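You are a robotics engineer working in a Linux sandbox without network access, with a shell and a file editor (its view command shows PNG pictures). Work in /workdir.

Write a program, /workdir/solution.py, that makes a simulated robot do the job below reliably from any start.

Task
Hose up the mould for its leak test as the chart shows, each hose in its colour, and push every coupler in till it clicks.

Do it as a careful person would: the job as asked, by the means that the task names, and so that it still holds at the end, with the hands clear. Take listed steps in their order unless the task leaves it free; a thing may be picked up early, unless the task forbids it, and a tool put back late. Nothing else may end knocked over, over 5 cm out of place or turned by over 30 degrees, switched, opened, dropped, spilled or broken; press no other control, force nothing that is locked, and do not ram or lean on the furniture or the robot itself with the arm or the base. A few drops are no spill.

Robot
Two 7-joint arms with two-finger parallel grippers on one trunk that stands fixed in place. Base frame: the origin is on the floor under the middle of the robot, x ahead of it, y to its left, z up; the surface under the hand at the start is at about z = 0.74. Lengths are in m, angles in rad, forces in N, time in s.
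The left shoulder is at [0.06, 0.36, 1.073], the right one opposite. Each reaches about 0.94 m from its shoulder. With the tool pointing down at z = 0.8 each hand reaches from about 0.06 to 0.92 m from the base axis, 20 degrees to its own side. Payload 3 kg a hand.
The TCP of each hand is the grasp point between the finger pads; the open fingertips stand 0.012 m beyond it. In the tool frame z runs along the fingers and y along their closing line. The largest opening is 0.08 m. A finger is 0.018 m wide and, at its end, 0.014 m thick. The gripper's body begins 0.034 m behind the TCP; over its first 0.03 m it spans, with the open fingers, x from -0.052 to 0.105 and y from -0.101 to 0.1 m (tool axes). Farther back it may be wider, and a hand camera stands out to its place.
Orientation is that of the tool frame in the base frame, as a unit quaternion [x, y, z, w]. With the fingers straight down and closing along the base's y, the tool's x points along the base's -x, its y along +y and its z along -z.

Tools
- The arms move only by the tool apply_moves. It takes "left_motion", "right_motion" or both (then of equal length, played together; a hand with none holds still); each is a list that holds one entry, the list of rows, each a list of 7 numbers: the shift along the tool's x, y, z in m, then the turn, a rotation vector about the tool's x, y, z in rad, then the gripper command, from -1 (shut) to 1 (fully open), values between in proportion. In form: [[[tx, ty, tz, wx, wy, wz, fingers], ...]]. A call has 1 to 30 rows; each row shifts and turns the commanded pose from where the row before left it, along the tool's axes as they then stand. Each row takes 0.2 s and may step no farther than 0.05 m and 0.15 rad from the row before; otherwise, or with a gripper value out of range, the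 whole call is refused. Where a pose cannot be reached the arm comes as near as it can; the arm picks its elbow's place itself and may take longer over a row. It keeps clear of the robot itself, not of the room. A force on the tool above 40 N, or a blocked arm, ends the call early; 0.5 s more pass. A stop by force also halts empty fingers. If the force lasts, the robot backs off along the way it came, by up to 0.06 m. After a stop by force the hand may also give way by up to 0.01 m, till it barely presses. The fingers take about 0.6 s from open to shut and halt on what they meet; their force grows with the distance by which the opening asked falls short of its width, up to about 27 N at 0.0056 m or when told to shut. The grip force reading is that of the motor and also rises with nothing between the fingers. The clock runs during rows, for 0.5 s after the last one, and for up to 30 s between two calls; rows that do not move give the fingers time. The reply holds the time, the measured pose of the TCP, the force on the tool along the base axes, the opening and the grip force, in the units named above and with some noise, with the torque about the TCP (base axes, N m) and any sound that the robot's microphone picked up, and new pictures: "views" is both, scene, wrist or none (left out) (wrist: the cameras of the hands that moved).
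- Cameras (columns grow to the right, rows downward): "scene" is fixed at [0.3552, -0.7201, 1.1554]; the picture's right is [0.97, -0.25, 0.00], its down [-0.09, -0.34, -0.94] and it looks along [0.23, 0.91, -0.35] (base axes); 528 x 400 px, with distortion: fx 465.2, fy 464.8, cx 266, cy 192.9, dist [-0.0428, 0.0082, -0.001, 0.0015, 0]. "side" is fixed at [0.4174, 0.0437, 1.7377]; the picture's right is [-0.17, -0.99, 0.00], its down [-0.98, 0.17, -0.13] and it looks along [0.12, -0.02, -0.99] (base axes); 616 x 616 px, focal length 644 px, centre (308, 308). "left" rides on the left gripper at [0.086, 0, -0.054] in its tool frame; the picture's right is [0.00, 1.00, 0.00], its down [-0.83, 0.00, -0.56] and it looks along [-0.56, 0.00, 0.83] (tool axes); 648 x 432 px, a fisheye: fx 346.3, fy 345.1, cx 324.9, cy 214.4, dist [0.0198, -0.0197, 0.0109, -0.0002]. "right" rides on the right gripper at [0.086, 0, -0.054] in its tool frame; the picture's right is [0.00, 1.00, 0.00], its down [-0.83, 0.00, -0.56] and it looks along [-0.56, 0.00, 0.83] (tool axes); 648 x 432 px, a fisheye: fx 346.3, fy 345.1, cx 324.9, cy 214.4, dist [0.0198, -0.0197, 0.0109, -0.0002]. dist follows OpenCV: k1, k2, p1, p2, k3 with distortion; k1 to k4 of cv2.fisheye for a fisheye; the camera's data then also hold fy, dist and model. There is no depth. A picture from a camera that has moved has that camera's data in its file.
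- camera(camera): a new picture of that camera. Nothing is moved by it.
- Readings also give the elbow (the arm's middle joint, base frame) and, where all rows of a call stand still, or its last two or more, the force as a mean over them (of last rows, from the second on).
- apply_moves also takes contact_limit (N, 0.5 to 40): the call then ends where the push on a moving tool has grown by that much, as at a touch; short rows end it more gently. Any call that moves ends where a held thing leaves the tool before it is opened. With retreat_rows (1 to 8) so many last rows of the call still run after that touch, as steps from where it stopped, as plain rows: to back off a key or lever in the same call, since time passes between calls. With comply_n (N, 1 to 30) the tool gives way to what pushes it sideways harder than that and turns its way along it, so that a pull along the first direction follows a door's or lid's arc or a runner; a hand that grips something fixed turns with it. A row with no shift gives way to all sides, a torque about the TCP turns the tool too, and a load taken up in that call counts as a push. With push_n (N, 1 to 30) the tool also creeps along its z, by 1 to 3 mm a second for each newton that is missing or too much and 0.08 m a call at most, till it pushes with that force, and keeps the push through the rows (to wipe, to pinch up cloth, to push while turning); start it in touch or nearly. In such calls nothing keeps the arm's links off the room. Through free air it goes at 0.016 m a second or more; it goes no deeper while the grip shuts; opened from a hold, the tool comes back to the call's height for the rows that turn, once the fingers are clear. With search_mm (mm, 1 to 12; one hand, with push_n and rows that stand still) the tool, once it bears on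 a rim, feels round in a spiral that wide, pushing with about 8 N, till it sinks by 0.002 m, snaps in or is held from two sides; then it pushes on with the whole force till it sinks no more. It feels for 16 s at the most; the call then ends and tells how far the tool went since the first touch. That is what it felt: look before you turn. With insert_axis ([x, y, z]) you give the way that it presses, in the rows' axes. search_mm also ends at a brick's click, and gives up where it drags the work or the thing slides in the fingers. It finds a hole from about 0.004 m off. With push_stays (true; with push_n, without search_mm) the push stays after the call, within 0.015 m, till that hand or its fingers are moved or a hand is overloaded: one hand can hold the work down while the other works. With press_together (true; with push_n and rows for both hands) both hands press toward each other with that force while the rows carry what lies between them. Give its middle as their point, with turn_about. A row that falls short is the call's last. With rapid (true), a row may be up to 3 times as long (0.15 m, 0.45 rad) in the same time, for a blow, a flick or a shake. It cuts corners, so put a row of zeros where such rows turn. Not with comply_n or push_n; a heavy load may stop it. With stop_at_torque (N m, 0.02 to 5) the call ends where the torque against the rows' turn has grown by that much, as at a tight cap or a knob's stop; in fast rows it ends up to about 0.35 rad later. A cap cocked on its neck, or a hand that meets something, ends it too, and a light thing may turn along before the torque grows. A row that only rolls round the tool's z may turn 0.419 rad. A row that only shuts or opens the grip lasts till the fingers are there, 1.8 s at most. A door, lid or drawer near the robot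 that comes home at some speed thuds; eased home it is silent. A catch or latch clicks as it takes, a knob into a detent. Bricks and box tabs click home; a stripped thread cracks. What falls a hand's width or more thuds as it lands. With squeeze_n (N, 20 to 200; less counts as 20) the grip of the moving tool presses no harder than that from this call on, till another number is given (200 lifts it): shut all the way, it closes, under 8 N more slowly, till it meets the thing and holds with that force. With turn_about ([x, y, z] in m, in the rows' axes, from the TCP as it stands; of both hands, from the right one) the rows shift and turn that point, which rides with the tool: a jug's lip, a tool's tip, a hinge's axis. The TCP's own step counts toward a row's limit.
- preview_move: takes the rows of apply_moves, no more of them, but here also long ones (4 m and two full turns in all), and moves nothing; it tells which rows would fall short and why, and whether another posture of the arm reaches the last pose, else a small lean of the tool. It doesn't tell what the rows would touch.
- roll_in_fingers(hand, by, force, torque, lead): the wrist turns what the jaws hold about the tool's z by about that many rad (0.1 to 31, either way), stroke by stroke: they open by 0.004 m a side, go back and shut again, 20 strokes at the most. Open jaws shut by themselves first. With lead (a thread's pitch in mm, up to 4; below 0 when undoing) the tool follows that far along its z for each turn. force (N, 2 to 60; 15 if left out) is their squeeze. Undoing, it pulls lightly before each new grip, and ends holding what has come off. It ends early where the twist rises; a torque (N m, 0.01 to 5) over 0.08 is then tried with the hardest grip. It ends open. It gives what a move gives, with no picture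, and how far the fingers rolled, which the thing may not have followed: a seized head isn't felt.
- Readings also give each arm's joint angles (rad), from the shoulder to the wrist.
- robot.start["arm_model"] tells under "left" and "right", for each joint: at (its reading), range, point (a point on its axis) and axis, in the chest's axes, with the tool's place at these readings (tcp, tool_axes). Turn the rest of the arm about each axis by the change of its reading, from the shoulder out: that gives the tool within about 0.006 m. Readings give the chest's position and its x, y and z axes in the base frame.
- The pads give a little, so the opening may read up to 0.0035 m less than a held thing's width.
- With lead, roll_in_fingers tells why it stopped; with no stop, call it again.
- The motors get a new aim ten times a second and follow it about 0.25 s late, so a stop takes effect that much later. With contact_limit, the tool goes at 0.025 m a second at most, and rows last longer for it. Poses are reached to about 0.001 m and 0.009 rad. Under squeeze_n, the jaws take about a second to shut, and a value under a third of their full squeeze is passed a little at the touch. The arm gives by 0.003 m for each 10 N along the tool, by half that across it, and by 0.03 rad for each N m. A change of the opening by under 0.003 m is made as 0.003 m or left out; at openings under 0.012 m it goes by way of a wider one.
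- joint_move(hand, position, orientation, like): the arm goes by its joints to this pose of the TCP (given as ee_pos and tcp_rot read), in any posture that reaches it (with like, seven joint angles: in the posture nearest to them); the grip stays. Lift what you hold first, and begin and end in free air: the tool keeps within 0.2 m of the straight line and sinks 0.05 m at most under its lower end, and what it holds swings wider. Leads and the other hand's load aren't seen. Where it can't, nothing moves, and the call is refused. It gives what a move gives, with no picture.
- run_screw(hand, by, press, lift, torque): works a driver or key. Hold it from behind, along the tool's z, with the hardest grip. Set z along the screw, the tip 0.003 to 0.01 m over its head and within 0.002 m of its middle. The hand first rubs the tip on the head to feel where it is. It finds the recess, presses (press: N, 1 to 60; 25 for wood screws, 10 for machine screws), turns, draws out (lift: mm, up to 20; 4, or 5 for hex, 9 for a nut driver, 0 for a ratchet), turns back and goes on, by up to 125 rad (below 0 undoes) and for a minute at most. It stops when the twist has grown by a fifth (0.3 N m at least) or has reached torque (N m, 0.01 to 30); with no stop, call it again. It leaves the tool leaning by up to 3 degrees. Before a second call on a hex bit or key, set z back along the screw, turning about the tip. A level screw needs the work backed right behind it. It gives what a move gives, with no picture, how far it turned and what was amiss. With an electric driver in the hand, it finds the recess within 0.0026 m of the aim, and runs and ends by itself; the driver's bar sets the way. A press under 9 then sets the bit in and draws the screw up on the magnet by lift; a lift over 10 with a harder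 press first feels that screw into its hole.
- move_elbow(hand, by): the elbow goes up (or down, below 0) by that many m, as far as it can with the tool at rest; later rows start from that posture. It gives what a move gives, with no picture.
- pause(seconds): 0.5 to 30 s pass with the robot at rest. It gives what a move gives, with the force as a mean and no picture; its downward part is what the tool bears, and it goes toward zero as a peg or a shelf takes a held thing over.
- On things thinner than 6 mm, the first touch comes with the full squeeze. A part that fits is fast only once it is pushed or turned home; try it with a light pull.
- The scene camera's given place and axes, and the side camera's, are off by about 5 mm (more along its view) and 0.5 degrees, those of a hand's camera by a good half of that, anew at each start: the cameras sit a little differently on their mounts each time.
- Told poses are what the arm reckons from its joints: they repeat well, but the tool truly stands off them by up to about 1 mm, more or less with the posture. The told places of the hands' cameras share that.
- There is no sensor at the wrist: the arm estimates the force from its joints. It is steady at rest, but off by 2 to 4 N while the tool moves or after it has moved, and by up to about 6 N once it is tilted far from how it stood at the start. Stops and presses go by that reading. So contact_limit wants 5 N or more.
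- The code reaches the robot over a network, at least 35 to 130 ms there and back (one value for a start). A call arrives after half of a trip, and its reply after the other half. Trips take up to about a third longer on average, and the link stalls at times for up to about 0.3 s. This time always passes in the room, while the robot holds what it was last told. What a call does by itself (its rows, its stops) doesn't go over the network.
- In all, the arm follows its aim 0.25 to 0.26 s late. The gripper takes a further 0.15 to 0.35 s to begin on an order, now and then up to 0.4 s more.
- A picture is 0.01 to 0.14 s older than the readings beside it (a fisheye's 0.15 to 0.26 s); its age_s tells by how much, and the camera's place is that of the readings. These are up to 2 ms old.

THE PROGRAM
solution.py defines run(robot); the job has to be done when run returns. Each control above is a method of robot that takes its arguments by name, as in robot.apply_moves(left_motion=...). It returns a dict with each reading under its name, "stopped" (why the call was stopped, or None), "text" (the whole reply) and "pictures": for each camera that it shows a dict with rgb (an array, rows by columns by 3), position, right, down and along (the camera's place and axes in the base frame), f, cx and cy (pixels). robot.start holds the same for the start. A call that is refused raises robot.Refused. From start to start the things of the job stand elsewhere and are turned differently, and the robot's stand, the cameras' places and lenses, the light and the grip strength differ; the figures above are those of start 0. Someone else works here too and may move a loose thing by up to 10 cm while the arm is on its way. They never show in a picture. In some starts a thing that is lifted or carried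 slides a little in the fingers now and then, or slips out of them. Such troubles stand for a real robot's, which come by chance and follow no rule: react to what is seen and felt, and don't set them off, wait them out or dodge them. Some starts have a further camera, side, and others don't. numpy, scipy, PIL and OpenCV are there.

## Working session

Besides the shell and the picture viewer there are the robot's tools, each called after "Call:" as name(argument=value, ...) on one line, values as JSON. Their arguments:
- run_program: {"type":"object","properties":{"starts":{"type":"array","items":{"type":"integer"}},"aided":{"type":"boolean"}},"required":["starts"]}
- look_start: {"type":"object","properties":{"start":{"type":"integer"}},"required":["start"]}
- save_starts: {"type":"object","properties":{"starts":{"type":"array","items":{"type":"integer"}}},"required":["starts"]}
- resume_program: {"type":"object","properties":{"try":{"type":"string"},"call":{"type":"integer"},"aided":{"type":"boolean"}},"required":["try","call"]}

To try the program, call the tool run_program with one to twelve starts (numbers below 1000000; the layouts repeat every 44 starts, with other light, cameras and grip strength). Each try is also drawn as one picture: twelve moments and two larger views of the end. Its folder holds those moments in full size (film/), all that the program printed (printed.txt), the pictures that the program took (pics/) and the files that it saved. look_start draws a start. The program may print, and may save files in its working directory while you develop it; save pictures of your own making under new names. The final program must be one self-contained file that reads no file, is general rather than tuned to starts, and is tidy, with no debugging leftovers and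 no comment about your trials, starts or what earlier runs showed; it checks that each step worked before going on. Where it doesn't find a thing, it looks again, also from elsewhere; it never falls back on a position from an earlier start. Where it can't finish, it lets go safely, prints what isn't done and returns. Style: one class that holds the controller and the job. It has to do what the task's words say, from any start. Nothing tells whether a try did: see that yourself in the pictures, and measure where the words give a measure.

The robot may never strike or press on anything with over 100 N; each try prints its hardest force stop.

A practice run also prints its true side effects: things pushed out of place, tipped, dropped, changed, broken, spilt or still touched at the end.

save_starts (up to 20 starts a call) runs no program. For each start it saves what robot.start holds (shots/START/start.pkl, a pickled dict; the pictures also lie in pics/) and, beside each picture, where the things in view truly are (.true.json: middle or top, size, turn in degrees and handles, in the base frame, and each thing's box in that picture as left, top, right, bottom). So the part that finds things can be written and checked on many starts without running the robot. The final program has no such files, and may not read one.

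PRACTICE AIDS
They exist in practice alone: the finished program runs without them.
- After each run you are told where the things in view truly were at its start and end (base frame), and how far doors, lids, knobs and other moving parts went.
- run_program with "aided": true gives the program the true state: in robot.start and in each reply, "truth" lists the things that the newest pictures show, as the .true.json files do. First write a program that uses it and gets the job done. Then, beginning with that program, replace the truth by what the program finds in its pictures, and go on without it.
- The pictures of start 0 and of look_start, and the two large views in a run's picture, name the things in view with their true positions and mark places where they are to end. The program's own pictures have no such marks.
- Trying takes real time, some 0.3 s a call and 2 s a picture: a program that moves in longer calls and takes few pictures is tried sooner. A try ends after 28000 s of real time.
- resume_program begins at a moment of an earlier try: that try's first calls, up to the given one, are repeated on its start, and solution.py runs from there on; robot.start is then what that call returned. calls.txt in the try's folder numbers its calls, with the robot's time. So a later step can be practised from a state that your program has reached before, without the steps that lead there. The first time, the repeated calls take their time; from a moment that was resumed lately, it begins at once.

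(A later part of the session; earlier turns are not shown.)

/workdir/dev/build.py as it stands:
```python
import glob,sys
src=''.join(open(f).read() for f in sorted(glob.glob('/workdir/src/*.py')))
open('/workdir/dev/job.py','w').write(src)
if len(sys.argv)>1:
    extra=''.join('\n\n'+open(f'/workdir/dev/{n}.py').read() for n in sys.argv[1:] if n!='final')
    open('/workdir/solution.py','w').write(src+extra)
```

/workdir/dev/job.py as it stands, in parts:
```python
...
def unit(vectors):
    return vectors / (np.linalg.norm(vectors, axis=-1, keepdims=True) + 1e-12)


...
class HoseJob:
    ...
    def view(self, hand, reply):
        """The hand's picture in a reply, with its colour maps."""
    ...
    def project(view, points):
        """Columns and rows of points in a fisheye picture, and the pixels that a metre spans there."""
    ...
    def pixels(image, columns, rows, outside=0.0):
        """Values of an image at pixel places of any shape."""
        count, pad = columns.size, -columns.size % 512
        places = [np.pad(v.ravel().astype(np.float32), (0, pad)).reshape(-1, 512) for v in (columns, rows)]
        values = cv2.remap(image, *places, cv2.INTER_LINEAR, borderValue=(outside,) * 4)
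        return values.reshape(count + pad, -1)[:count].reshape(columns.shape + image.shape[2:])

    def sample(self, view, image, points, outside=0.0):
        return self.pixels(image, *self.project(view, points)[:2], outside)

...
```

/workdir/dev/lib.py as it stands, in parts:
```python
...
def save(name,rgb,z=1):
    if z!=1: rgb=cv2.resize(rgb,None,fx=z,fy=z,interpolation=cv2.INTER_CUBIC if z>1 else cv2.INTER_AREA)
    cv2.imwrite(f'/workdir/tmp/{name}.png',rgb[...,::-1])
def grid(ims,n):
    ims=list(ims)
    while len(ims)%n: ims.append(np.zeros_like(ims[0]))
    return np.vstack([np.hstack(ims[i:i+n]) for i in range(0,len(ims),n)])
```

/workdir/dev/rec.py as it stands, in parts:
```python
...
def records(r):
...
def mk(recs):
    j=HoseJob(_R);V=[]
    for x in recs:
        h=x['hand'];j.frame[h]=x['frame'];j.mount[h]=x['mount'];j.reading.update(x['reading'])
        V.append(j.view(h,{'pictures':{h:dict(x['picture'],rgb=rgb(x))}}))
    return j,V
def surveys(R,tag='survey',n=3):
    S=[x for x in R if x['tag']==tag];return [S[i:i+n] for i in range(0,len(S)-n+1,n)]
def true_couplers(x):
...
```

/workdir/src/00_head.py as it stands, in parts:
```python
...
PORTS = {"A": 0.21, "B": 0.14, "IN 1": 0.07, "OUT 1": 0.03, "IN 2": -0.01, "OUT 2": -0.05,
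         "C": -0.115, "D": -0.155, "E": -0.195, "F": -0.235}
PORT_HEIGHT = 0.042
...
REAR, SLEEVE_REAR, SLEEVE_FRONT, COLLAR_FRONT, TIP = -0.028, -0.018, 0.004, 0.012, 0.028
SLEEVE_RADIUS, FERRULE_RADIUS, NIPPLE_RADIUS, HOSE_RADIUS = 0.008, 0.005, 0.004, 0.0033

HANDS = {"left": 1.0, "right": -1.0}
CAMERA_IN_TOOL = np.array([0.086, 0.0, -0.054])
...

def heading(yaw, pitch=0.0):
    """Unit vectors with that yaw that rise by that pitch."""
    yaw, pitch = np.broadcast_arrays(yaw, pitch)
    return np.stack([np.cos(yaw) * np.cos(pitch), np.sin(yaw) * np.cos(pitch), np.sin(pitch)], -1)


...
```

View /workdir/tmp/a.png

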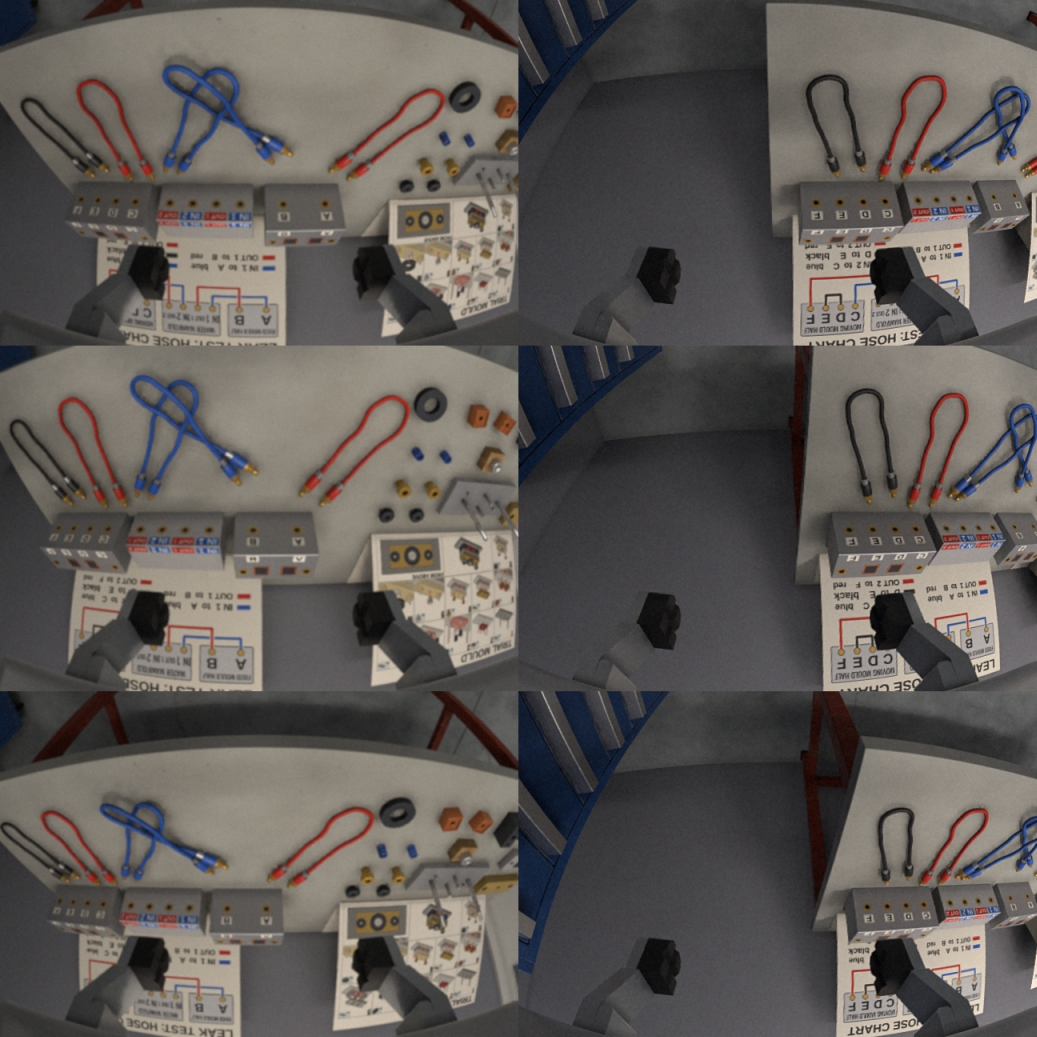

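```bash
cd /workdir/dev && cat > m2.py <<'E'
from rec import *
for d in sorted(glob.glob('/workdir/runs/01[12]_*')):
    if d.endswith('13'):continue
    R=records(d)
    for S in surveys(R,n=4):
        j,V=mk(S);C=true_couplers(S[1]);st={}
        for v in V:
            b=v.smooth.max(-1);ar=cv2.blur(cv2.morphologyEx(b,cv2.MORPH_CLOSE,np.ones((51,51),np.uint8)),(15,15));im=np.dstack([v.warm,v.cold,b/ar])
            for n,k,c,u in C:
                n1=unit(v.eye-c-((v.eye-c)@u)*u)
                a,bb=[j.sample(v,im,c+s*u+.007*n1,np.nan) for s in (.008,-.008)]
                if np.isnan(a).any() or np.isnan(bb).any() or j.project(v,c)[1]>300:continue
                if a[1]>bb[1]:a,bb=bb,a
                st.setdefault('brass',[]).append(a);st.setdefault(n,[]).append(bb)
        print(d[-7:],S[0]['hand'][0],*[f'{k}{np.median(st[k],0).round(2)}' for k in ('brass','red','blue','black') if k in st],'%.0f'%np.median(V[1].smooth))
E
python3 m2.py
```

```text
_start0 r brass[ 0.23 -0.61  0.76] red[ 1.07 -0.07  0.99] blue[-0.46  0.61  0.77] black[0.01 0.04 0.46] 114
_start0 l brass[ 0.22 -0.6   0.82] red[ 0.81 -0.03  1.  ] blue[-0.36  0.57  0.99] black[0.01 0.04 0.43] 120
_start3 r brass[ 0.22 -0.6   0.79] red[ 0.91 -0.05  0.92] blue[-0.37  0.57  0.82] black[0.01 0.06 0.36] 91
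_start3 l brass[ 0.22 -0.6   0.86] red[ 0.81 -0.03  0.96] blue[-0.37  0.58  0.99] black[0.01 0.05 0.42] 102
_start5 r brass[ 0.22 -0.62  0.76] red[ 0.83 -0.05  0.94] blue[-0.45  0.6   0.72] black[0.01 0.08 0.34] 100
_start5 l brass[ 0.21 -0.6   0.83] red[ 0.76 -0.02  0.97] blue[-0.3   0.55  0.98] black[0.   0.07 0.31] 121
start21 r brass[ 0.22 -0.54  0.78] red[ 1.06 -0.07  1.  ] blue[-0.45  0.62  0.7 ] black[0.02 0.03 0.48] 75
start21 l brass[ 0.22 -0.57  0.85] red[ 0.95 -0.05  1.03] blue[-0.35  0.56  1.01] black[0.01 0.04 0.56] 130
start23 r brass[ 0.22 -0.61  0.74] red[ 0.97 -0.05  0.76] blue[-0.46  0.62  0.79] black[0.01 0.04 0.37] 86
start23 l brass[ 0.21 -0.57  0.81] red[ 0.75 -0.02  1.  ] blue[-0.28  0.54  0.98] black[0.01 0.07 0.38] 106
start25 r brass[ 0.22 -0.58  0.8 ] red[ 0.94 -0.07  1.  ] blue[-0.41  0.58  0.86] black[-0.01  0.07  0.35] 91
start25 l brass[ 0.21 -0.6   0.84] red[ 0.93 -0.06  1.01] blue[-0.24  0.49  0.92] black[-0.    0.07  0.31] 95
start28 r brass[ 0.22 -0.61  0.75] red[ 1.11 -0.09  0.93] blue[-0.48  0.64  0.78] black[0.01 0.04 0.4 ] 92
start28 l brass[ 0.22 -0.58  0.83] red[ 1.03 -0.06  1.01] blue[-0.29  0.54  1.  ] black[0.01 0.05 0.37] 110
start42 r brass[ 0.22 -0.61  0.79] red[ 1.09 -0.1   0.96] blue[-0.44  0.6   0.85] black[0.02 0.07 0.3 ] 80
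start42 l brass[ 0.22 -0.6   0.82] red[ 0.92 -0.05  1.  ] blue[-0.25  0.49  0.95] black[0.03 0.1  0.27] 105
_start6 r brass[ 0.23 -0.62  0.75] red[ 0.94 -0.11  0.93] blue[-0.46  0.61  0.74] black[-0.    0.06  0.37] 79
_start6 l brass[ 0.22 -0.59  0.87] red[ 0.81 -0.03  1.01] blue[-0.25  0.5   0.98] black[0.03 0.11 0.36] 117
_start8 r brass[ 0.21 -0.6   0.73] red[ 1.18 -0.1   0.92] blue[-0.48  0.64  0.71] black[0.01 0.05 0.39] 95
_start8 l brass[ 0.21 -0.55  0.82] red[ 0.94 -0.05  1.  ] blue[-0.29  0.55  1.02] black[0.02 0.05 0.41] 117
```

```bash
cd /workdir && cat > src/50_see.py <<'E'
    # ------------------------------------------------------------------ seeing hoses and couplers

    @staticmethod
    def add_shares(view):
        """Adds each pixel's share of each colour, its depth inside that colour and whether it is seen."""
        bright = view.smooth.max(-1)
        around = cv2.blur(cv2.morphologyEx(bright, cv2.MORPH_CLOSE, np.ones((61, 61), np.uint8)), (15, 15))
        red = ramp(view.warm + 0.4 * view.cold, 0.2, 0.65)
        blue = ramp(view.cold - view.warm, 0.25, 0.7)
        brass = ramp(-view.cold - 0.35 * np.maximum(view.warm, 0), 0.12, 0.4)
        black = ramp(bright / around, 0.62, 0.36) * np.clip(1 - 2 * (red + blue + brass), 0, 1)
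        rows, columns = np.indices(bright.shape)
        seen = (rows < 314) | (np.abs(columns - view.picture["cx"]) < 1600 * view.opening - 25)
        seen &= rows < 400
        view.shares = np.dstack([red, blue, black, brass]).astype(np.float32) * seen[..., None]
        view.seen = seen.astype(np.float32)
        view.depths = np.dstack([cv2.distanceTransform(inside, cv2.DIST_L2, 5)
                                 - cv2.distanceTransform(1 - inside, cv2.DIST_L2, 5) - inside + 0.5
                                 for inside in np.uint8(view.shares.transpose(2, 0, 1) > 0.5)]).astype(np.float32)
        return view

E
python3 - <<'E'
s=open('/workdir/src/00_head.py').read()
s=s.replace('''def heading(''','''def ramp(values, low, high):
    return np.clip((values - low) / (high - low), 0.0, 1.0)


def heading(''')
open('/workdir/src/00_head.py','w').write(s)
E
cd dev; python3 build.py; cat > m2.py <<'E'
from rec import *
ims=[]
for d,k,i in (('012_start6',0,2),('012_start23',0,3),('012_start21',0,0),('008_start0',3,0),('008_start0',9,2),('012_start25',0,3)):
    R=records('/workdir/runs/'+d);S=surveys(R,n=3 if d[2]=='8' else 4)[k];j,V=mk(S);v=j.add_shares(V[i])
    m=v.shares@np.array([[255,0,0],[0,80,255],[255,255,255],[200,200,0]]);ims+=[v.picture['rgb'],np.uint8(m.clip(0,255))]
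save('a',grid(ims,4),.75)
E
python3 m2.py
```

```text
(no output)
```

View /workdir/tmp/a.png

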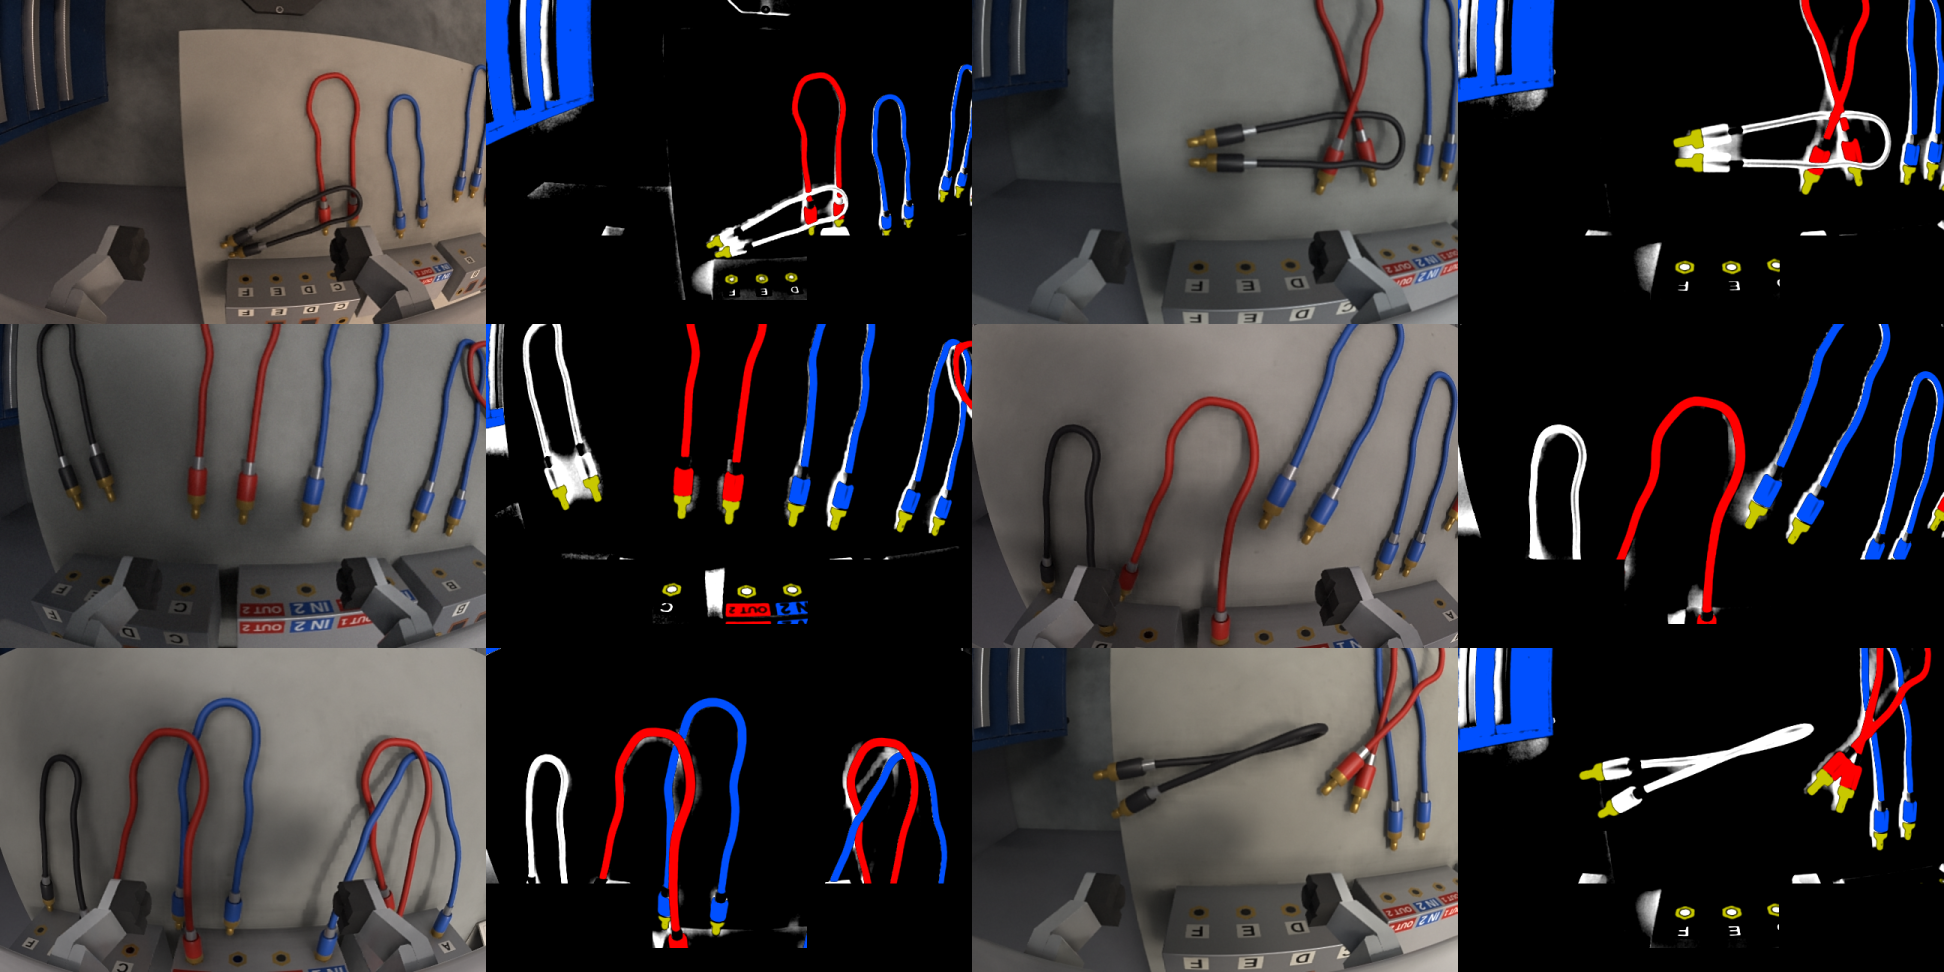

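```bash
cd /workdir && python3 - <<'E'
s=open('/workdir/src/50_see.py').read()
s=s.replace('''        bright = view.smooth.max(-1)
        around = cv2.blur(cv2.morphologyEx(bright, cv2.MORPH_CLOSE, np.ones((61, 61), np.uint8)), (15, 15))
''','''        bright = cv2.morphologyEx(view.smooth.max(-1), cv2.MORPH_OPEN, np.ones((5, 5), np.uint8))
        around = cv2.blur(cv2.medianBlur(np.uint8(view.smooth.mean(-1)), 91), (15, 15)) + 1.0
''').replace("ramp(bright / around, 0.62, 0.36)","ramp(bright / around - view.cold, 0.62, 0.34)")
open('/workdir/src/50_see.py','w').write(s)
E
cd dev; python3 build.py; cat > m2.py <<'E'
from rec import *
ims=[]
for d,k,i,(c,r) in (('012_start6',0,2,(270,130)),('012_start23',0,3,(270,90)),('012_start21',0,0,(0,40)),('008_start0',3,0,(30,130)),('008_start0',9,2,(0,130)),('012_start25',0,3,(130,50))):
    R=records('/workdir/runs/'+d);S=surveys(R,n=3 if d[2]=='8' else 4)[k];j,V=mk(S);v=j.add_shares(V[i])
    m=v.shares@np.array([[255,0,0],[0,80,255],[255,255,255],[200,200,0]]);ims+=[x[r:r+230,c:c+300] for x in (np.uint8((v.picture['rgb']*1.6).clip(0,255)),np.uint8(m.clip(0,255)))]
save('a',grid(ims,4),1.4)
E
python3 m2.py
```

```text
(no output)
```

View /workdir/tmp/a.png

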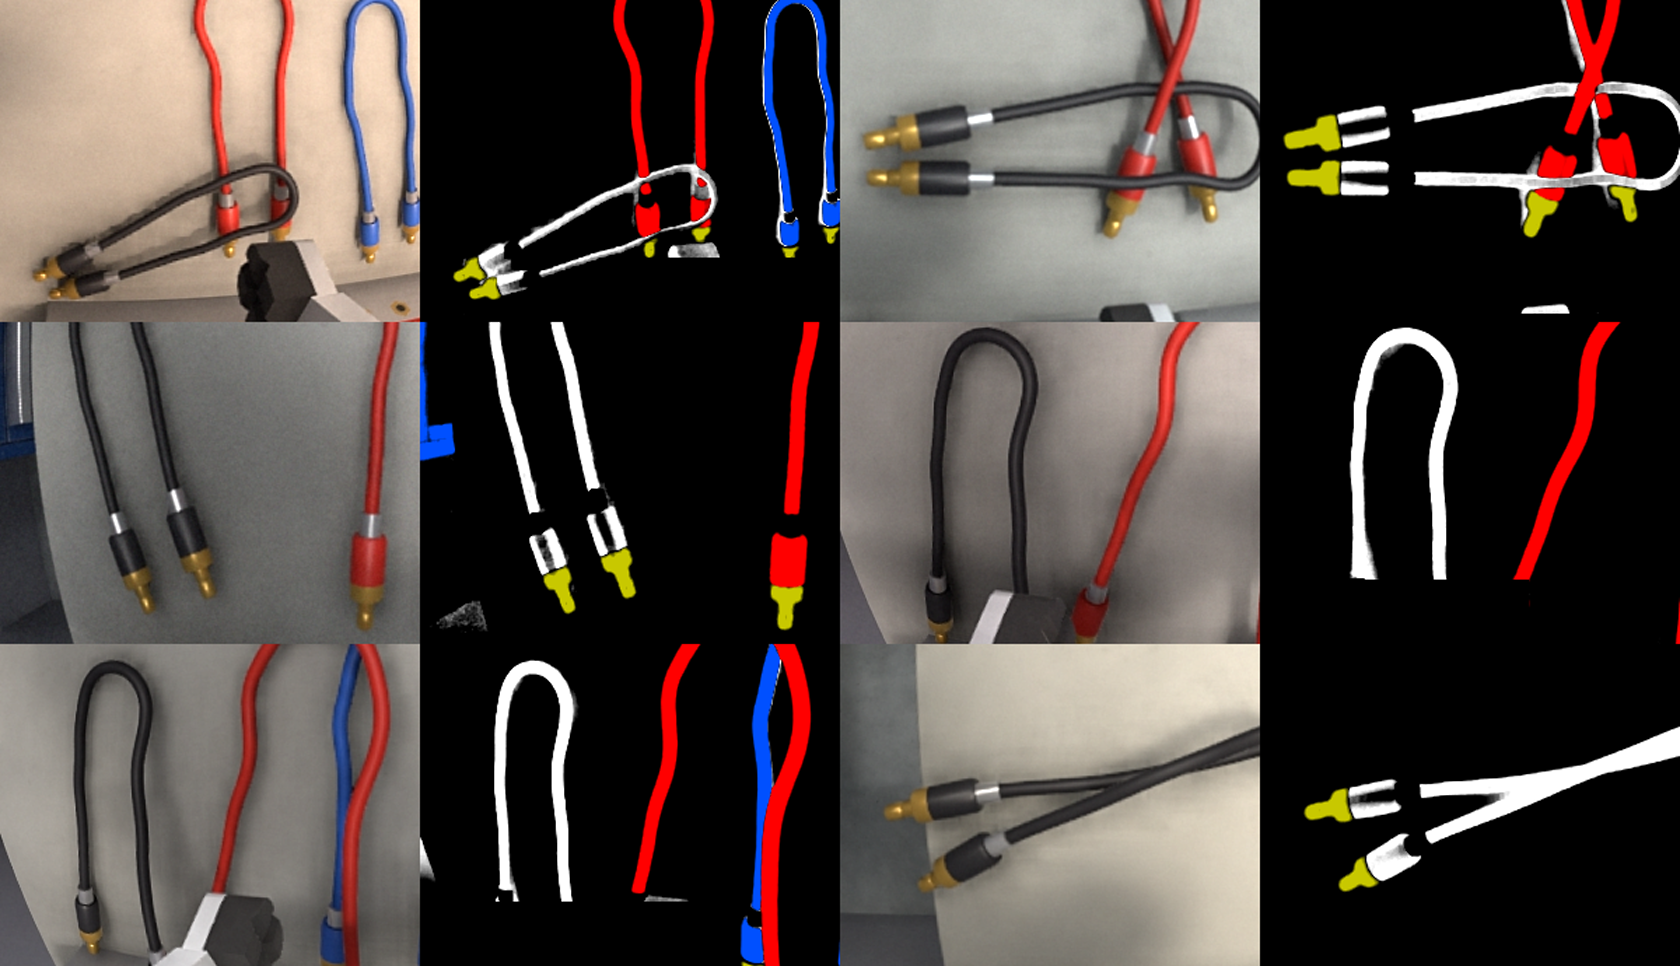

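```bash
cd /workdir && python3 - <<'E'
s=open('/workdir/src/00_head.py').read()
s=s.replace('''HANDS = {''','''HOSE_LENGTH, SEATED = 0.335, -0.013
COLOURS = ("red", "blue", "black")

# Spots on and around a coupler: place along it, distance from its axis (both in mm), angle from the
# side that faces the camera, and how much the hose's colour and brass there speak for a coupler.
COUPLER_SPOTS = np.array(
    [(s, r, a, w, 0) for s in (-15, -9, -3, 1) for a in (-90, 90) for r, w in ((6.3, 1), (9.7, -0.7))]
    + [(s, 7.8, a, w, -w) for s, w in ((2.3, 0.7), (5.8, -0.7)) for a in (-50, 0, 50)]
    + [(-16, 8, -50, 1, 0), (-16, 8, 50, 1, 0), (-22, 5, 0, -1, 0), (-25, 5, 0, -1, 0), (-32, 0, 0, 1, 0)]
    + [(s, r, a, 0, w) for s in (7, 10) for a in (-90, 90) for r, w in ((5.5, 1), (9, -0.7))]
    + [(s, r, a, 0, w) for s in (19, 23) for a in (-90, 90) for r, w in ((2.3, 1), (5.8, -0.7))]
    + [(16, 0, 0, 0, 1), (25.5, 0, 0, 0, 1), (30.5, 0, 0, 0, -1)]) * [0.001, 0.001, np.pi / 180, 1, 1]

HANDS = {''')
open('/workdir/src/00_head.py','w').write(s)
s=open('/workdir/src/50_see.py').read().replace('rows < 314','rows < 304')
s+='''    def likeness(self, views, poses, colour):
        """How well couplers of a colour at poses of (x, y, z, yaw, pitch) fit the pictures, up to 1."""
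        along, out, angle, coloured, brassy = COUPLER_SPOTS.T
        middles, axes = poses[:, None, :3], heading(poses[:, None, 3], poses[:, None, 4])
        channel, wanted = COLOURS.index(colour), np.maximum(coloured, 0) + np.maximum(brassy, 0)
        total, count = 0.0, 0.3 * wanted.sum()
        for view in views:
            side = unit(np.cross(axes, view.eye - middles))
            spots = (middles + along[:, None] * axes + (out * np.sin(angle))[:, None] * side
                     + (out * np.cos(angle))[:, None] * np.cross(side, axes))
            columns, rows, _ = self.project(view, spots)
            outside = spots[..., 0] < 0
            shares = self.pixels(view.shares, columns, rows) * outside[..., None]
            covered = np.delete(shares[..., :3], channel, -1).max(-1)
            total = total + shares[..., channel] @ coloured + shares[..., 3] @ brassy + 0.3 * covered @ wanted
            count = count + (self.pixels(view.seen, columns, rows) * outside) @ wanted
        return total / count

    def fit_coupler(self, views, pose, colour, spread=(0.003, 0.003, 0.003, 0.12, 0.12)):
        """The coupler that fits the pictures best near a pose."""
        random, spread = np.random.default_rng(0), np.array(spread)
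        for _ in range(9):
            tried = pose + random.normal(size=(120, 5)) * spread
            lowest = SLEEVE_RADIUS + 0.005 * np.abs(tried[:, 4])
            tried[:, 2] = np.maximum(tried[:, 2], lowest)
            score = self.likeness(views, tried, colour)
            score -= 0.1 * np.abs(tried[:, 4]) + 6 * np.minimum(tried[:, 2] - lowest, 0.003)
            best = tried[np.argsort(-score)[:14]]
            pose, spread = best.mean(0), 0.35 * spread + 0.75 * best.std(0)
        return SimpleNamespace(colour=colour, pose=pose, middle=pose[:3], yaw=pose[3], axis=heading(*pose[3:]),
                               score=self.likeness(views, pose[None], colour)[0], port=None, mate=None)

    def loose_couplers(self, views):
        """The couplers that lie on the table or on each other, found by their brass."""
        grid = np.mgrid[-0.32:-0.002:0.003, -0.35:0.38:0.003, 0.008:0.033:0.008].reshape(3, -1).T
        brass, seen = 0.0, 0.5
        for view in views:
            columns, rows, _ = self.project(view, grid)
            brass = brass + self.pixels(view.shares[..., 3].copy(), columns, rows)
            seen = seen + self.pixels(view.seen, columns, rows)
        share = brass / seen - 4 * (grid[:, 2] - SLEEVE_RADIUS)
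        seeds = []
        for spot in grid[share > 0.45][np.argsort(-share[share > 0.45])]:
            if all(np.linalg.norm((spot - seed) * [1, 1, 0.6]) > 0.005 for seed in seeds):
                seeds.append(spot)
        yaws = np.linspace(-np.pi, np.pi, 28, endpoint=False)
        poses = np.array([[*(seed - along * heading(yaw)), yaw, 0.0]
                          for seed in seeds[:250] for yaw in yaws for along in (0.008, 0.021)]).reshape(-1, 5)
        if len(poses) == 0:
            return []
        fits = []
        for colour in COLOURS:
            score = self.likeness(views, poses, colour)
            while score.max() > 0.3:
                pose = poses[score.argmax()]
                fits.append(self.fit_coupler(views, pose, colour))
                for taken in (pose, fits[-1].pose):
                    score[np.linalg.norm(poses[:, :2] - taken[:2], axis=1) < 0.011] = 0.0
        return fits

    def port_coupler(self, views, name):
        """The coupler that best fits what shows in line with a port."""
        poses = np.array([[x, PORTS[name], PORT_HEIGHT, 0.0, 0.0] for x in np.arange(-0.026, -0.008, 0.001)])
        scores = {colour: self.likeness(views, poses, colour) for colour in COLOURS}
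        colour = max(COLOURS, key=lambda key: scores[key].max())
        coupler = self.fit_coupler(views, poses[scores[colour].argmax()], colour, (0.001, 0.0, 0.0, 0.0, 0.0))
        coupler.port = name
        return coupler

    def find_couplers(self, views):
        """All couplers that the pictures show."""
        fits = self.loose_couplers(views) + [self.port_coupler(views, name) for name in PORTS]
        couplers = []
        for fit in sorted(fits, key=lambda fit: -fit.score - 0.2 * bool(fit.port)):
            collar = fit.middle + 0.008 * fit.axis
            if fit.score > 0.42 and all(
                    np.linalg.norm(((other.middle + along * other.axis) - collar) * [1, 1, 0.5]) > 0.011
                    for other in couplers for along in (-0.006, 0.008)):
                couplers.append(fit)
        return couplers

    def hose_likeness(self, views, points, colour):
        """How well the middle of a hose of a colour at these points fits the pictures, up to 1."""
        channel, total, count = COLOURS.index(colour), 0.0, 0.3
        for view in views:
            columns, rows, scale = self.project(view, points)
            depths, seen = self.pixels(view.depths, columns, rows), self.pixels(view.seen, columns, rows)
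            fit = np.clip(depths[:, channel] / (scale * HOSE_RADIUS), -1.5, 0.9)
            total = total + seen * np.where(depths.max(1) > 0, np.maximum(fit, 0.1), fit)
            count = count + seen
        return total / count

    def trace(self, views, coupler, others):
        """Follows the hose from a coupler; gives its likeliest course and the best one to each other."""
        step = 0.007
        bends = np.array([(yaw, pitch) for yaw in (0, -0.1, 0.1, -0.24, 0.24, -0.45, 0.45)
                          for pitch in (0, -0.14, 0.14)])
        courses = (coupler.middle + REAR * coupler.axis)[None, None]
        ways, scores = np.array([[coupler.yaw + np.pi, -coupler.pose[4]]]), np.zeros(1)
        arrivals, likeliest = {}, None
        for count in range(1, int(1.1 * HOSE_LENGTH / step)):
            parents = np.repeat(np.arange(len(ways)), len(bends))
            bend = np.tile(bends, (len(ways), 1))
            ways = ways[parents] + bend
            points = courses[parents, -1] + step * heading(*ways.T)
            ways[points[:, 2] < HOSE_RADIUS, 1] = 0.0
            points[:, 2] = np.maximum(points[:, 2], HOSE_RADIUS)
            scores = (scores[parents] + self.hose_likeness(views, points, coupler.colour)
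                      - bend ** 2 @ [2.0, 4.0] - 0.4 * ways[:, 1] ** 2 - 1.5 * points[:, 2])
            order = np.argsort(-scores)
            cells = np.floor(np.c_[points / [0.003, 0.003, 0.004], ways / [0.25, 0.3]]) @ 101.0 ** np.arange(5)
            kept = order[np.sort(np.unique(cells[order], return_index=True)[1])[:260]]
            courses = np.concatenate([courses[parents[kept]], points[kept, None]], 1)
            ways, scores = ways[kept], scores[kept]
            if count * step <= HOSE_LENGTH:
                likeliest = courses[0]
            for index, other in enumerate(others):
                miss = np.linalg.norm(courses[:, -1] - other.middle - REAR * other.axis, axis=1)
                merit = (scores / count - 12 * miss - 4 * abs(count * step - HOSE_LENGTH)
                         - 0.5 * (1 - heading(*ways.T) @ other.axis))
                if merit.max() > arrivals.get(index, (0.0,))[0]:
                    arrivals[index] = merit.max(), courses[merit.argmax()]
        return likeliest, arrivals

    def read_scene(self, views):
        """The couplers in the pictures, each with the course of its hose and, if found, its mate."""
        views = [self.add_shares(view) for view in views]
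        couplers, links = self.find_couplers(views), []
        for coupler in couplers:
            others = [other for other in couplers if other is not coupler and other.colour == coupler.colour]
            coupler.course, arrivals = self.trace(views, coupler, others)
            links += [(merit, coupler, others[index], course) for index, (merit, course) in arrivals.items()]
        for merit, coupler, other, course in sorted(links, key=lambda link: -link[0]):
            if coupler.mate is None and other.mate is None:
                coupler.mate, coupler.course, coupler.merit = other, course, merit
                other.mate, other.course, other.merit = coupler, course[::-1], merit
        return couplers

'''
open('/workdir/src/50_see.py','w').write(s)
E
cd dev; python3 build.py; cat > t_see.py <<'E'
from rec import *
import sys,time
def draw(j,v,C,z=1):
    im=np.uint8((v.picture['rgb']*1.3).clip(0,255)).copy()
    for c in C:
        col={'red':(255,255,0),'blue':(0,255,255),'black':(0,255,0)}[c.colour]
        P=np.stack(j.project(v,c.course)[:2],-1)
        cv2.polylines(im,[np.int32(P*8)],False,col if c.mate else (255,0,255),1,cv2.LINE_AA,3)
        P=np.stack(j.project(v,c.middle+np.outer([REAR,TIP],c.axis))[:2],-1)
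        cv2.polylines(im,[np.int32(P*8)],False,(255,255,255),1,cv2.LINE_AA,3)
    return im
def compare(C,T):
    out=[];used=set()
    for n,k,c,u in T:
        d=[np.linalg.norm(x.middle-c) if x.colour==n else 9 for x in C]
        if not d or min(d)>.008: out.append(f'MISS {n}{(c*1e3).round()}');continue
        i=int(np.argmin(d));x=C[i];used.add(i);x.k=k;u=u*np.sign(u@x.axis);x.err=np.r_[(x.middle-c)@np.array([heading(x.yaw),heading(x.yaw+np.pi/2),Z]).T*1e3,np.degrees([(x.yaw-np.arctan2(u[1],u[0])+np.pi)%(2*np.pi)-np.pi,x.pose[4]-np.arcsin(u[2])])]
    for i,x in enumerate(C):
        if i not in used: out.append(f'EXTRA {x.colour}{(x.middle*1e3).round()} {x.score:.2f}')
        elif x.mate is None: out.append(f'nomate {x.colour}{x.middle[1]*1e3:.0f}')
        elif getattr(x.mate,'k',None)!=x.k: out.append(f'WRONG {x.colour}{x.middle[1]*1e3:.0f}')
    return out
if __name__=='__main__':
    ims=[];E=[]
    for d in sorted(glob.glob('/workdir/runs/'+sys.argv[1])):
        if d.endswith('012_start13'):continue
        R=records(d)
        for S in surveys(R,n=int(sys.argv[2])):
            j,V=mk(S);t=time.time();C=j.read_scene(V);t=time.time()-t
            T=max((true_couplers(x) for x in S),key=len);o=compare(C,T);e=np.array([x.err for x in C if hasattr(x,'err')]);E+=[x.err for x in C if hasattr(x,'err') and abs(x.middle[1]-np.mean([v.eye[1] for v in V]))<.17]
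            print(d[-7:],S[0]['hand'][0],'%.1fs'%t,'minscore %.2f'%min(x.score for x in C if hasattr(x,'err')),'L',[len(x.course) for x in C if x.mate][:3],'; '.join(o))
            ims.append(draw(j,V[1],C))
    print(np.mean(E,0),np.std(E,0),np.abs(E).max(0))
    save('a',grid(ims[:12],3),.9)
E
python3 t_see.py '012_*' 4
```

```text
start21 r 5.3s minscore 0.56 L [49, 49, 50] MISS red[-113.  290.    6.]; WRONG red277; EXTRA blue[-67. 107.  19.] 0.54; EXTRA red[-108.  249.   32.] 0.51; EXTRA red[-116.  279.   17.] 0.50; EXTRA red[-85. 351.  36.] 0.43
start21 l 4.1s minscore 0.65 L [49, 49, 49] EXTRA black[-101. -184.   18.] 0.55; EXTRA black[ -94. -221.   21.] 0.53
start23 r 5.3s minscore 0.71 L [49, 50, 49] WRONG red170; WRONG red206; EXTRA red[-177.  160.   20.] 0.61; EXTRA red[-164.  186.   32.] 0.53; EXTRA blue[-65. 119.  20.] 0.53
start23 l 4.1s minscore 0.59 L [49, 49, 50] EXTRA black[-101. -190.   33.] 0.48
start25 r 5.7s minscore 0.66 L [49, 49, 49] nomate black-297; nomate black-289; EXTRA red[-148.  192.   32.] 0.64; EXTRA red[-175.  153.   31.] 0.52; EXTRA blue[-65. 102.  20.] 0.48; EXTRA blue[-64. 134.  23.] 0.43
start25 l 3.3s minscore 0.72 L [49, 49, 50] MISS black[ -89. -288.   11.]; MISS black[-117. -297.    9.]
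start28 r 5.4s minscore 0.66 L [49, 49, 44] EXTRA red[-93. 264.  23.] 0.63; EXTRA red[-89. 216.  32.] 0.60; EXTRA red[-84. 353.  34.] 0.42
start28 l 5.0s minscore 0.77 L [50, 49, 49] EXTRA black[-100. -205.   21.] 0.58; EXTRA black[-107. -195.   32.] 0.52
start42 r 5.2s minscore 0.76 L [49, 49, 49] EXTRA red[-103.  197.   35.] 0.55
start42 l 4.6s minscore 0.56 L [49, 50, 50] EXTRA black[-215. -208.   30.] 0.48
_start6 r 4.3s minscore 0.67 L [50, 50, 50] EXTRA red[-113.  228.   23.] 0.64
_start6 l 3.3s minscore 0.68 L [49, 49, 50] MISS black[ -23. -232.    9.]; MISS black[ -44. -245.    8.]
_start8 r 5.5s minscore 0.72 L [49, 49, 43] WRONG red172; WRONG red213; EXTRA red[-168.  199.   23.] 0.72; EXTRA blue[-69.  94.  20.] 0.54; EXTRA red[-161.  160.   20.] 0.54; EXTRA red[-80. 362.  23.] 0.44; EXTRA red[-85. 350.  31.] 0.44
_start8 l 3.7s minscore 0.63 L [49, 49, 50] MISS black[-120. -256.   10.]; WRONG black-215; EXTRA black[-119. -192.   32.] 0.49; EXTRA black[-128. -236.   25.] 0.47
[ 0.475  0.206  0.261 -0.354 -0.154] [0.961 0.895 1.438 3.728 2.969] [ 2.506  2.674  3.515 32.123 12.428]
```

View /workdir/tmp/a.png

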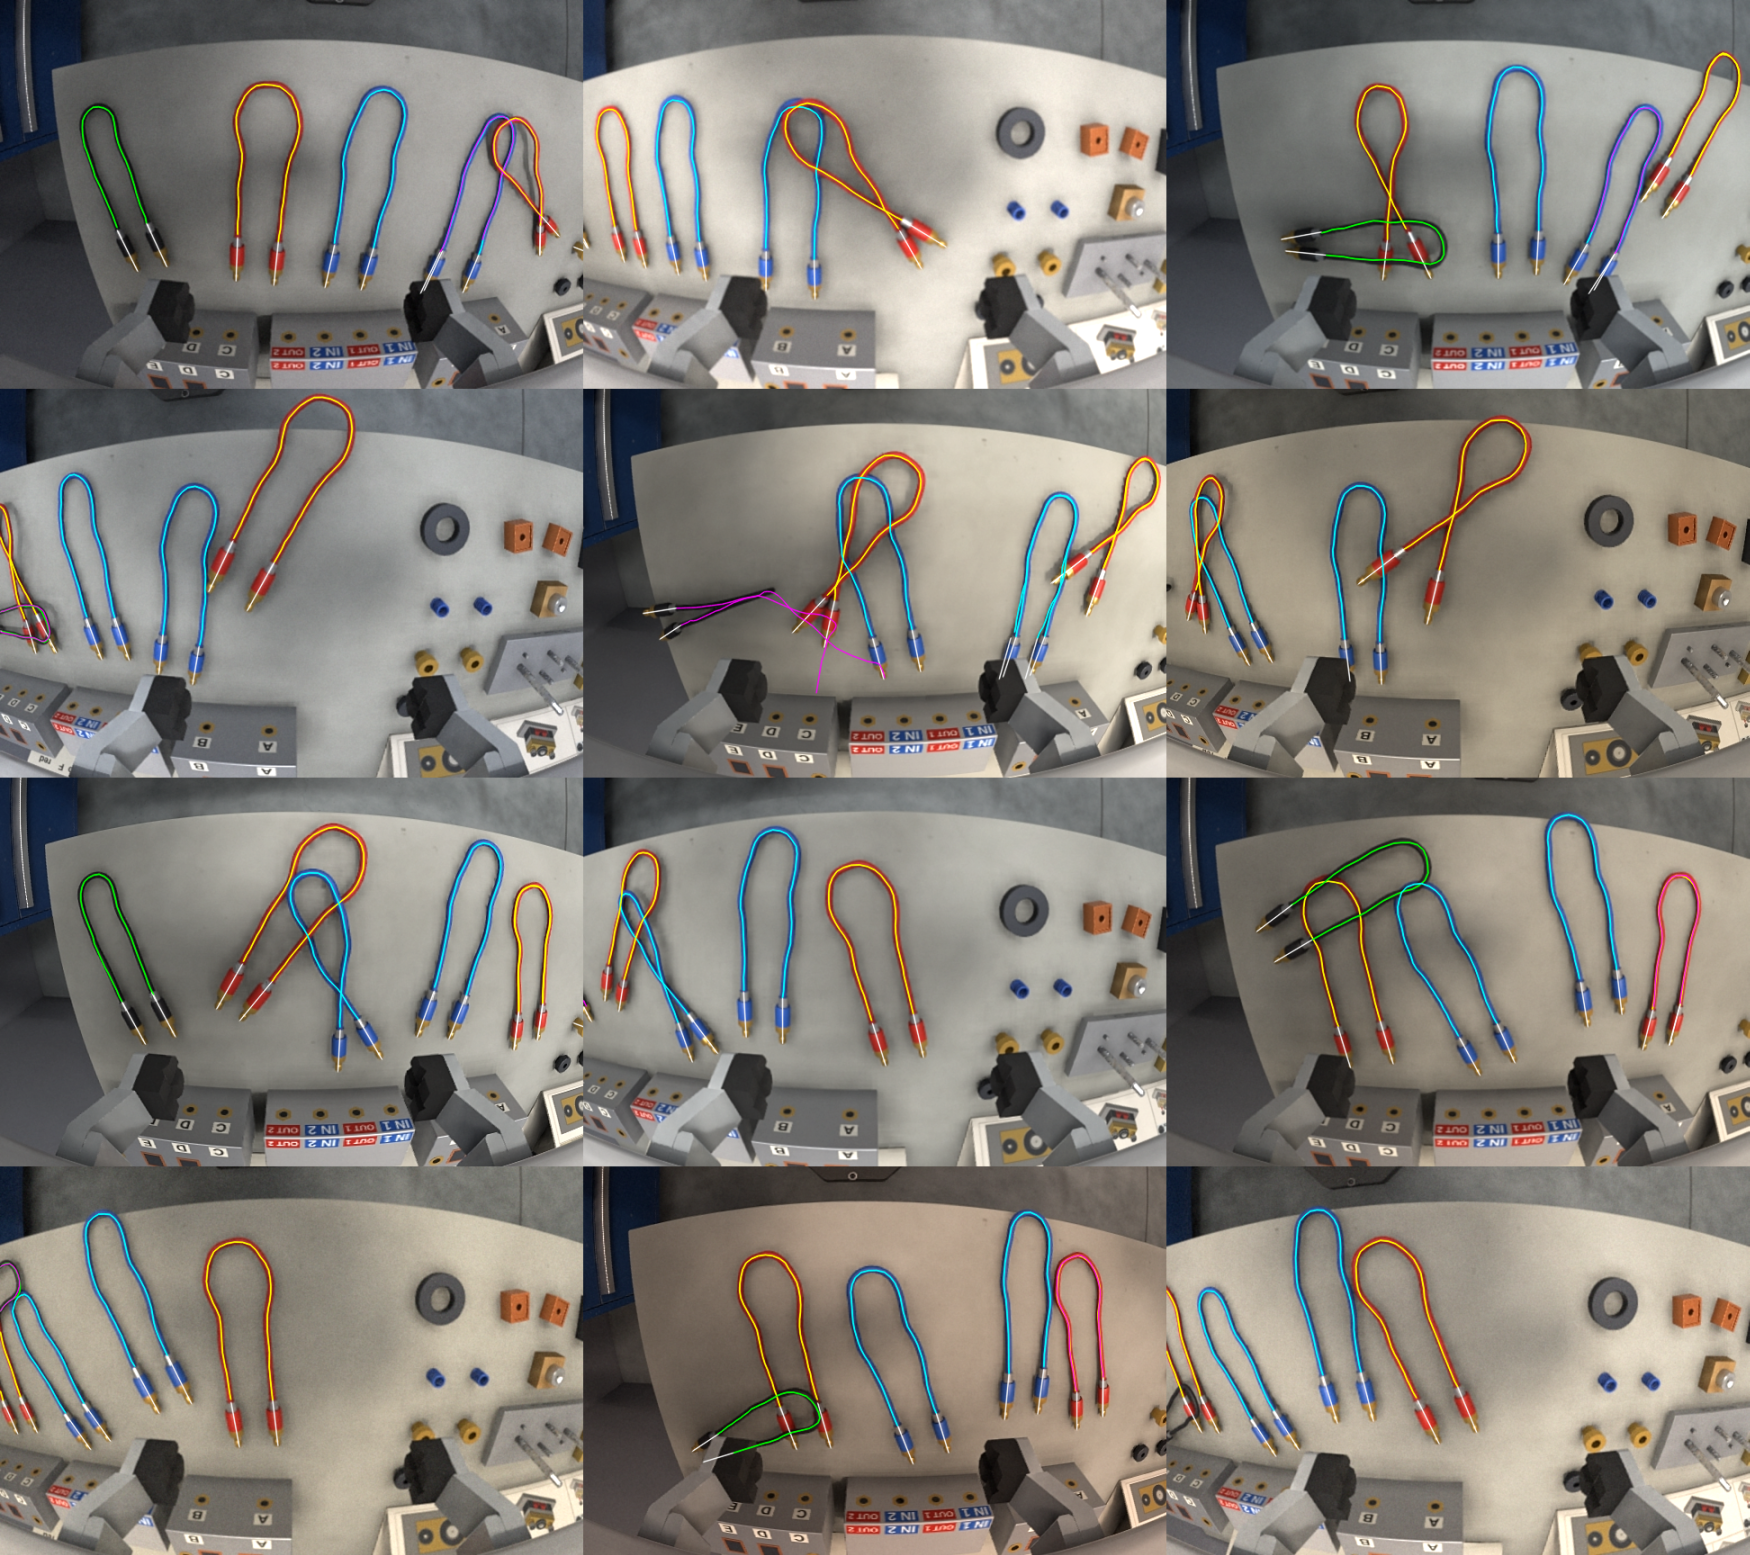

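```bash
cd /workdir/dev && cat > m2.py <<'E'
from rec import *
D={}
for d in sorted(glob.glob('/workdir/runs/01[12]_*')):
    if d.endswith('13'):continue
    seen=set()
    for x in records(d):
        if x['tag']!='survey':continue
        o,a=x['frame']
        for t in x['truth'] or []:
            if 'hose' in t['name'] and 'chart' not in t['name'] or 'coupler' in t['name'] or 'centre' not in t:continue
            k=(t['name'],tuple(t['centre']))
            if k in seen:continue
            seen.add(k);D.setdefault(t['name'],[]).append((tuple(np.int32(np.round((np.array(t['centre'])-o)@a*200)*5).tolist()),t.get('size'),t.get('foot_top_z')))
for k,v in D.items(): print(k,sorted({x[0] for x in v})[:5],v[0][1:])
R=records('/workdir/runs/012_start28');S=surveys(R,n=4)[1];j,V=mk(S)
x,y=np.mgrid[-.32:.12:.0008,.15:.62:.0008];P=np.stack([x,y,0*x],-1)
ims=[]
for v in V[:2]:
    im=j.sample(v,v.picture['rgb'],P).copy()
    for yy in np.arange(.2,.6,.05):cv2.putText(im,'|%d'%round(yy*1e3),(int((yy-.15)/.0008)-3,20),0,.4,(255,255,0))
    ims.append(im)
save('a',grid(ims,2))
E
python3 m2.py
```

```text
hose chart [(170, 5, 140), (170, 15, 140), (175, -75, 140), (175, 5, 140), (175, 20, 140)] ([0.42, 0.117, 0.287], [0.74, 1.027])
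copper insert [(-215, 470, 10), (-215, 535, 5), (-215, 535, 10)] ([0.026, 0.03, 0.02], [0.74, 0.76])
guide bush [(-70, 380, 15), (-65, 380, 15)] ([0.024, 0.024, 0.026], [0.74, 0.766])
return spring [(-135, 385, 10)] ([0.015, 0.014, 0.019], [0.74, 0.759])
locating ring [(-215, 380, 5), (-210, 380, 5)] ([0.05, 0.05, 0.011], [0.74, 0.751])
```

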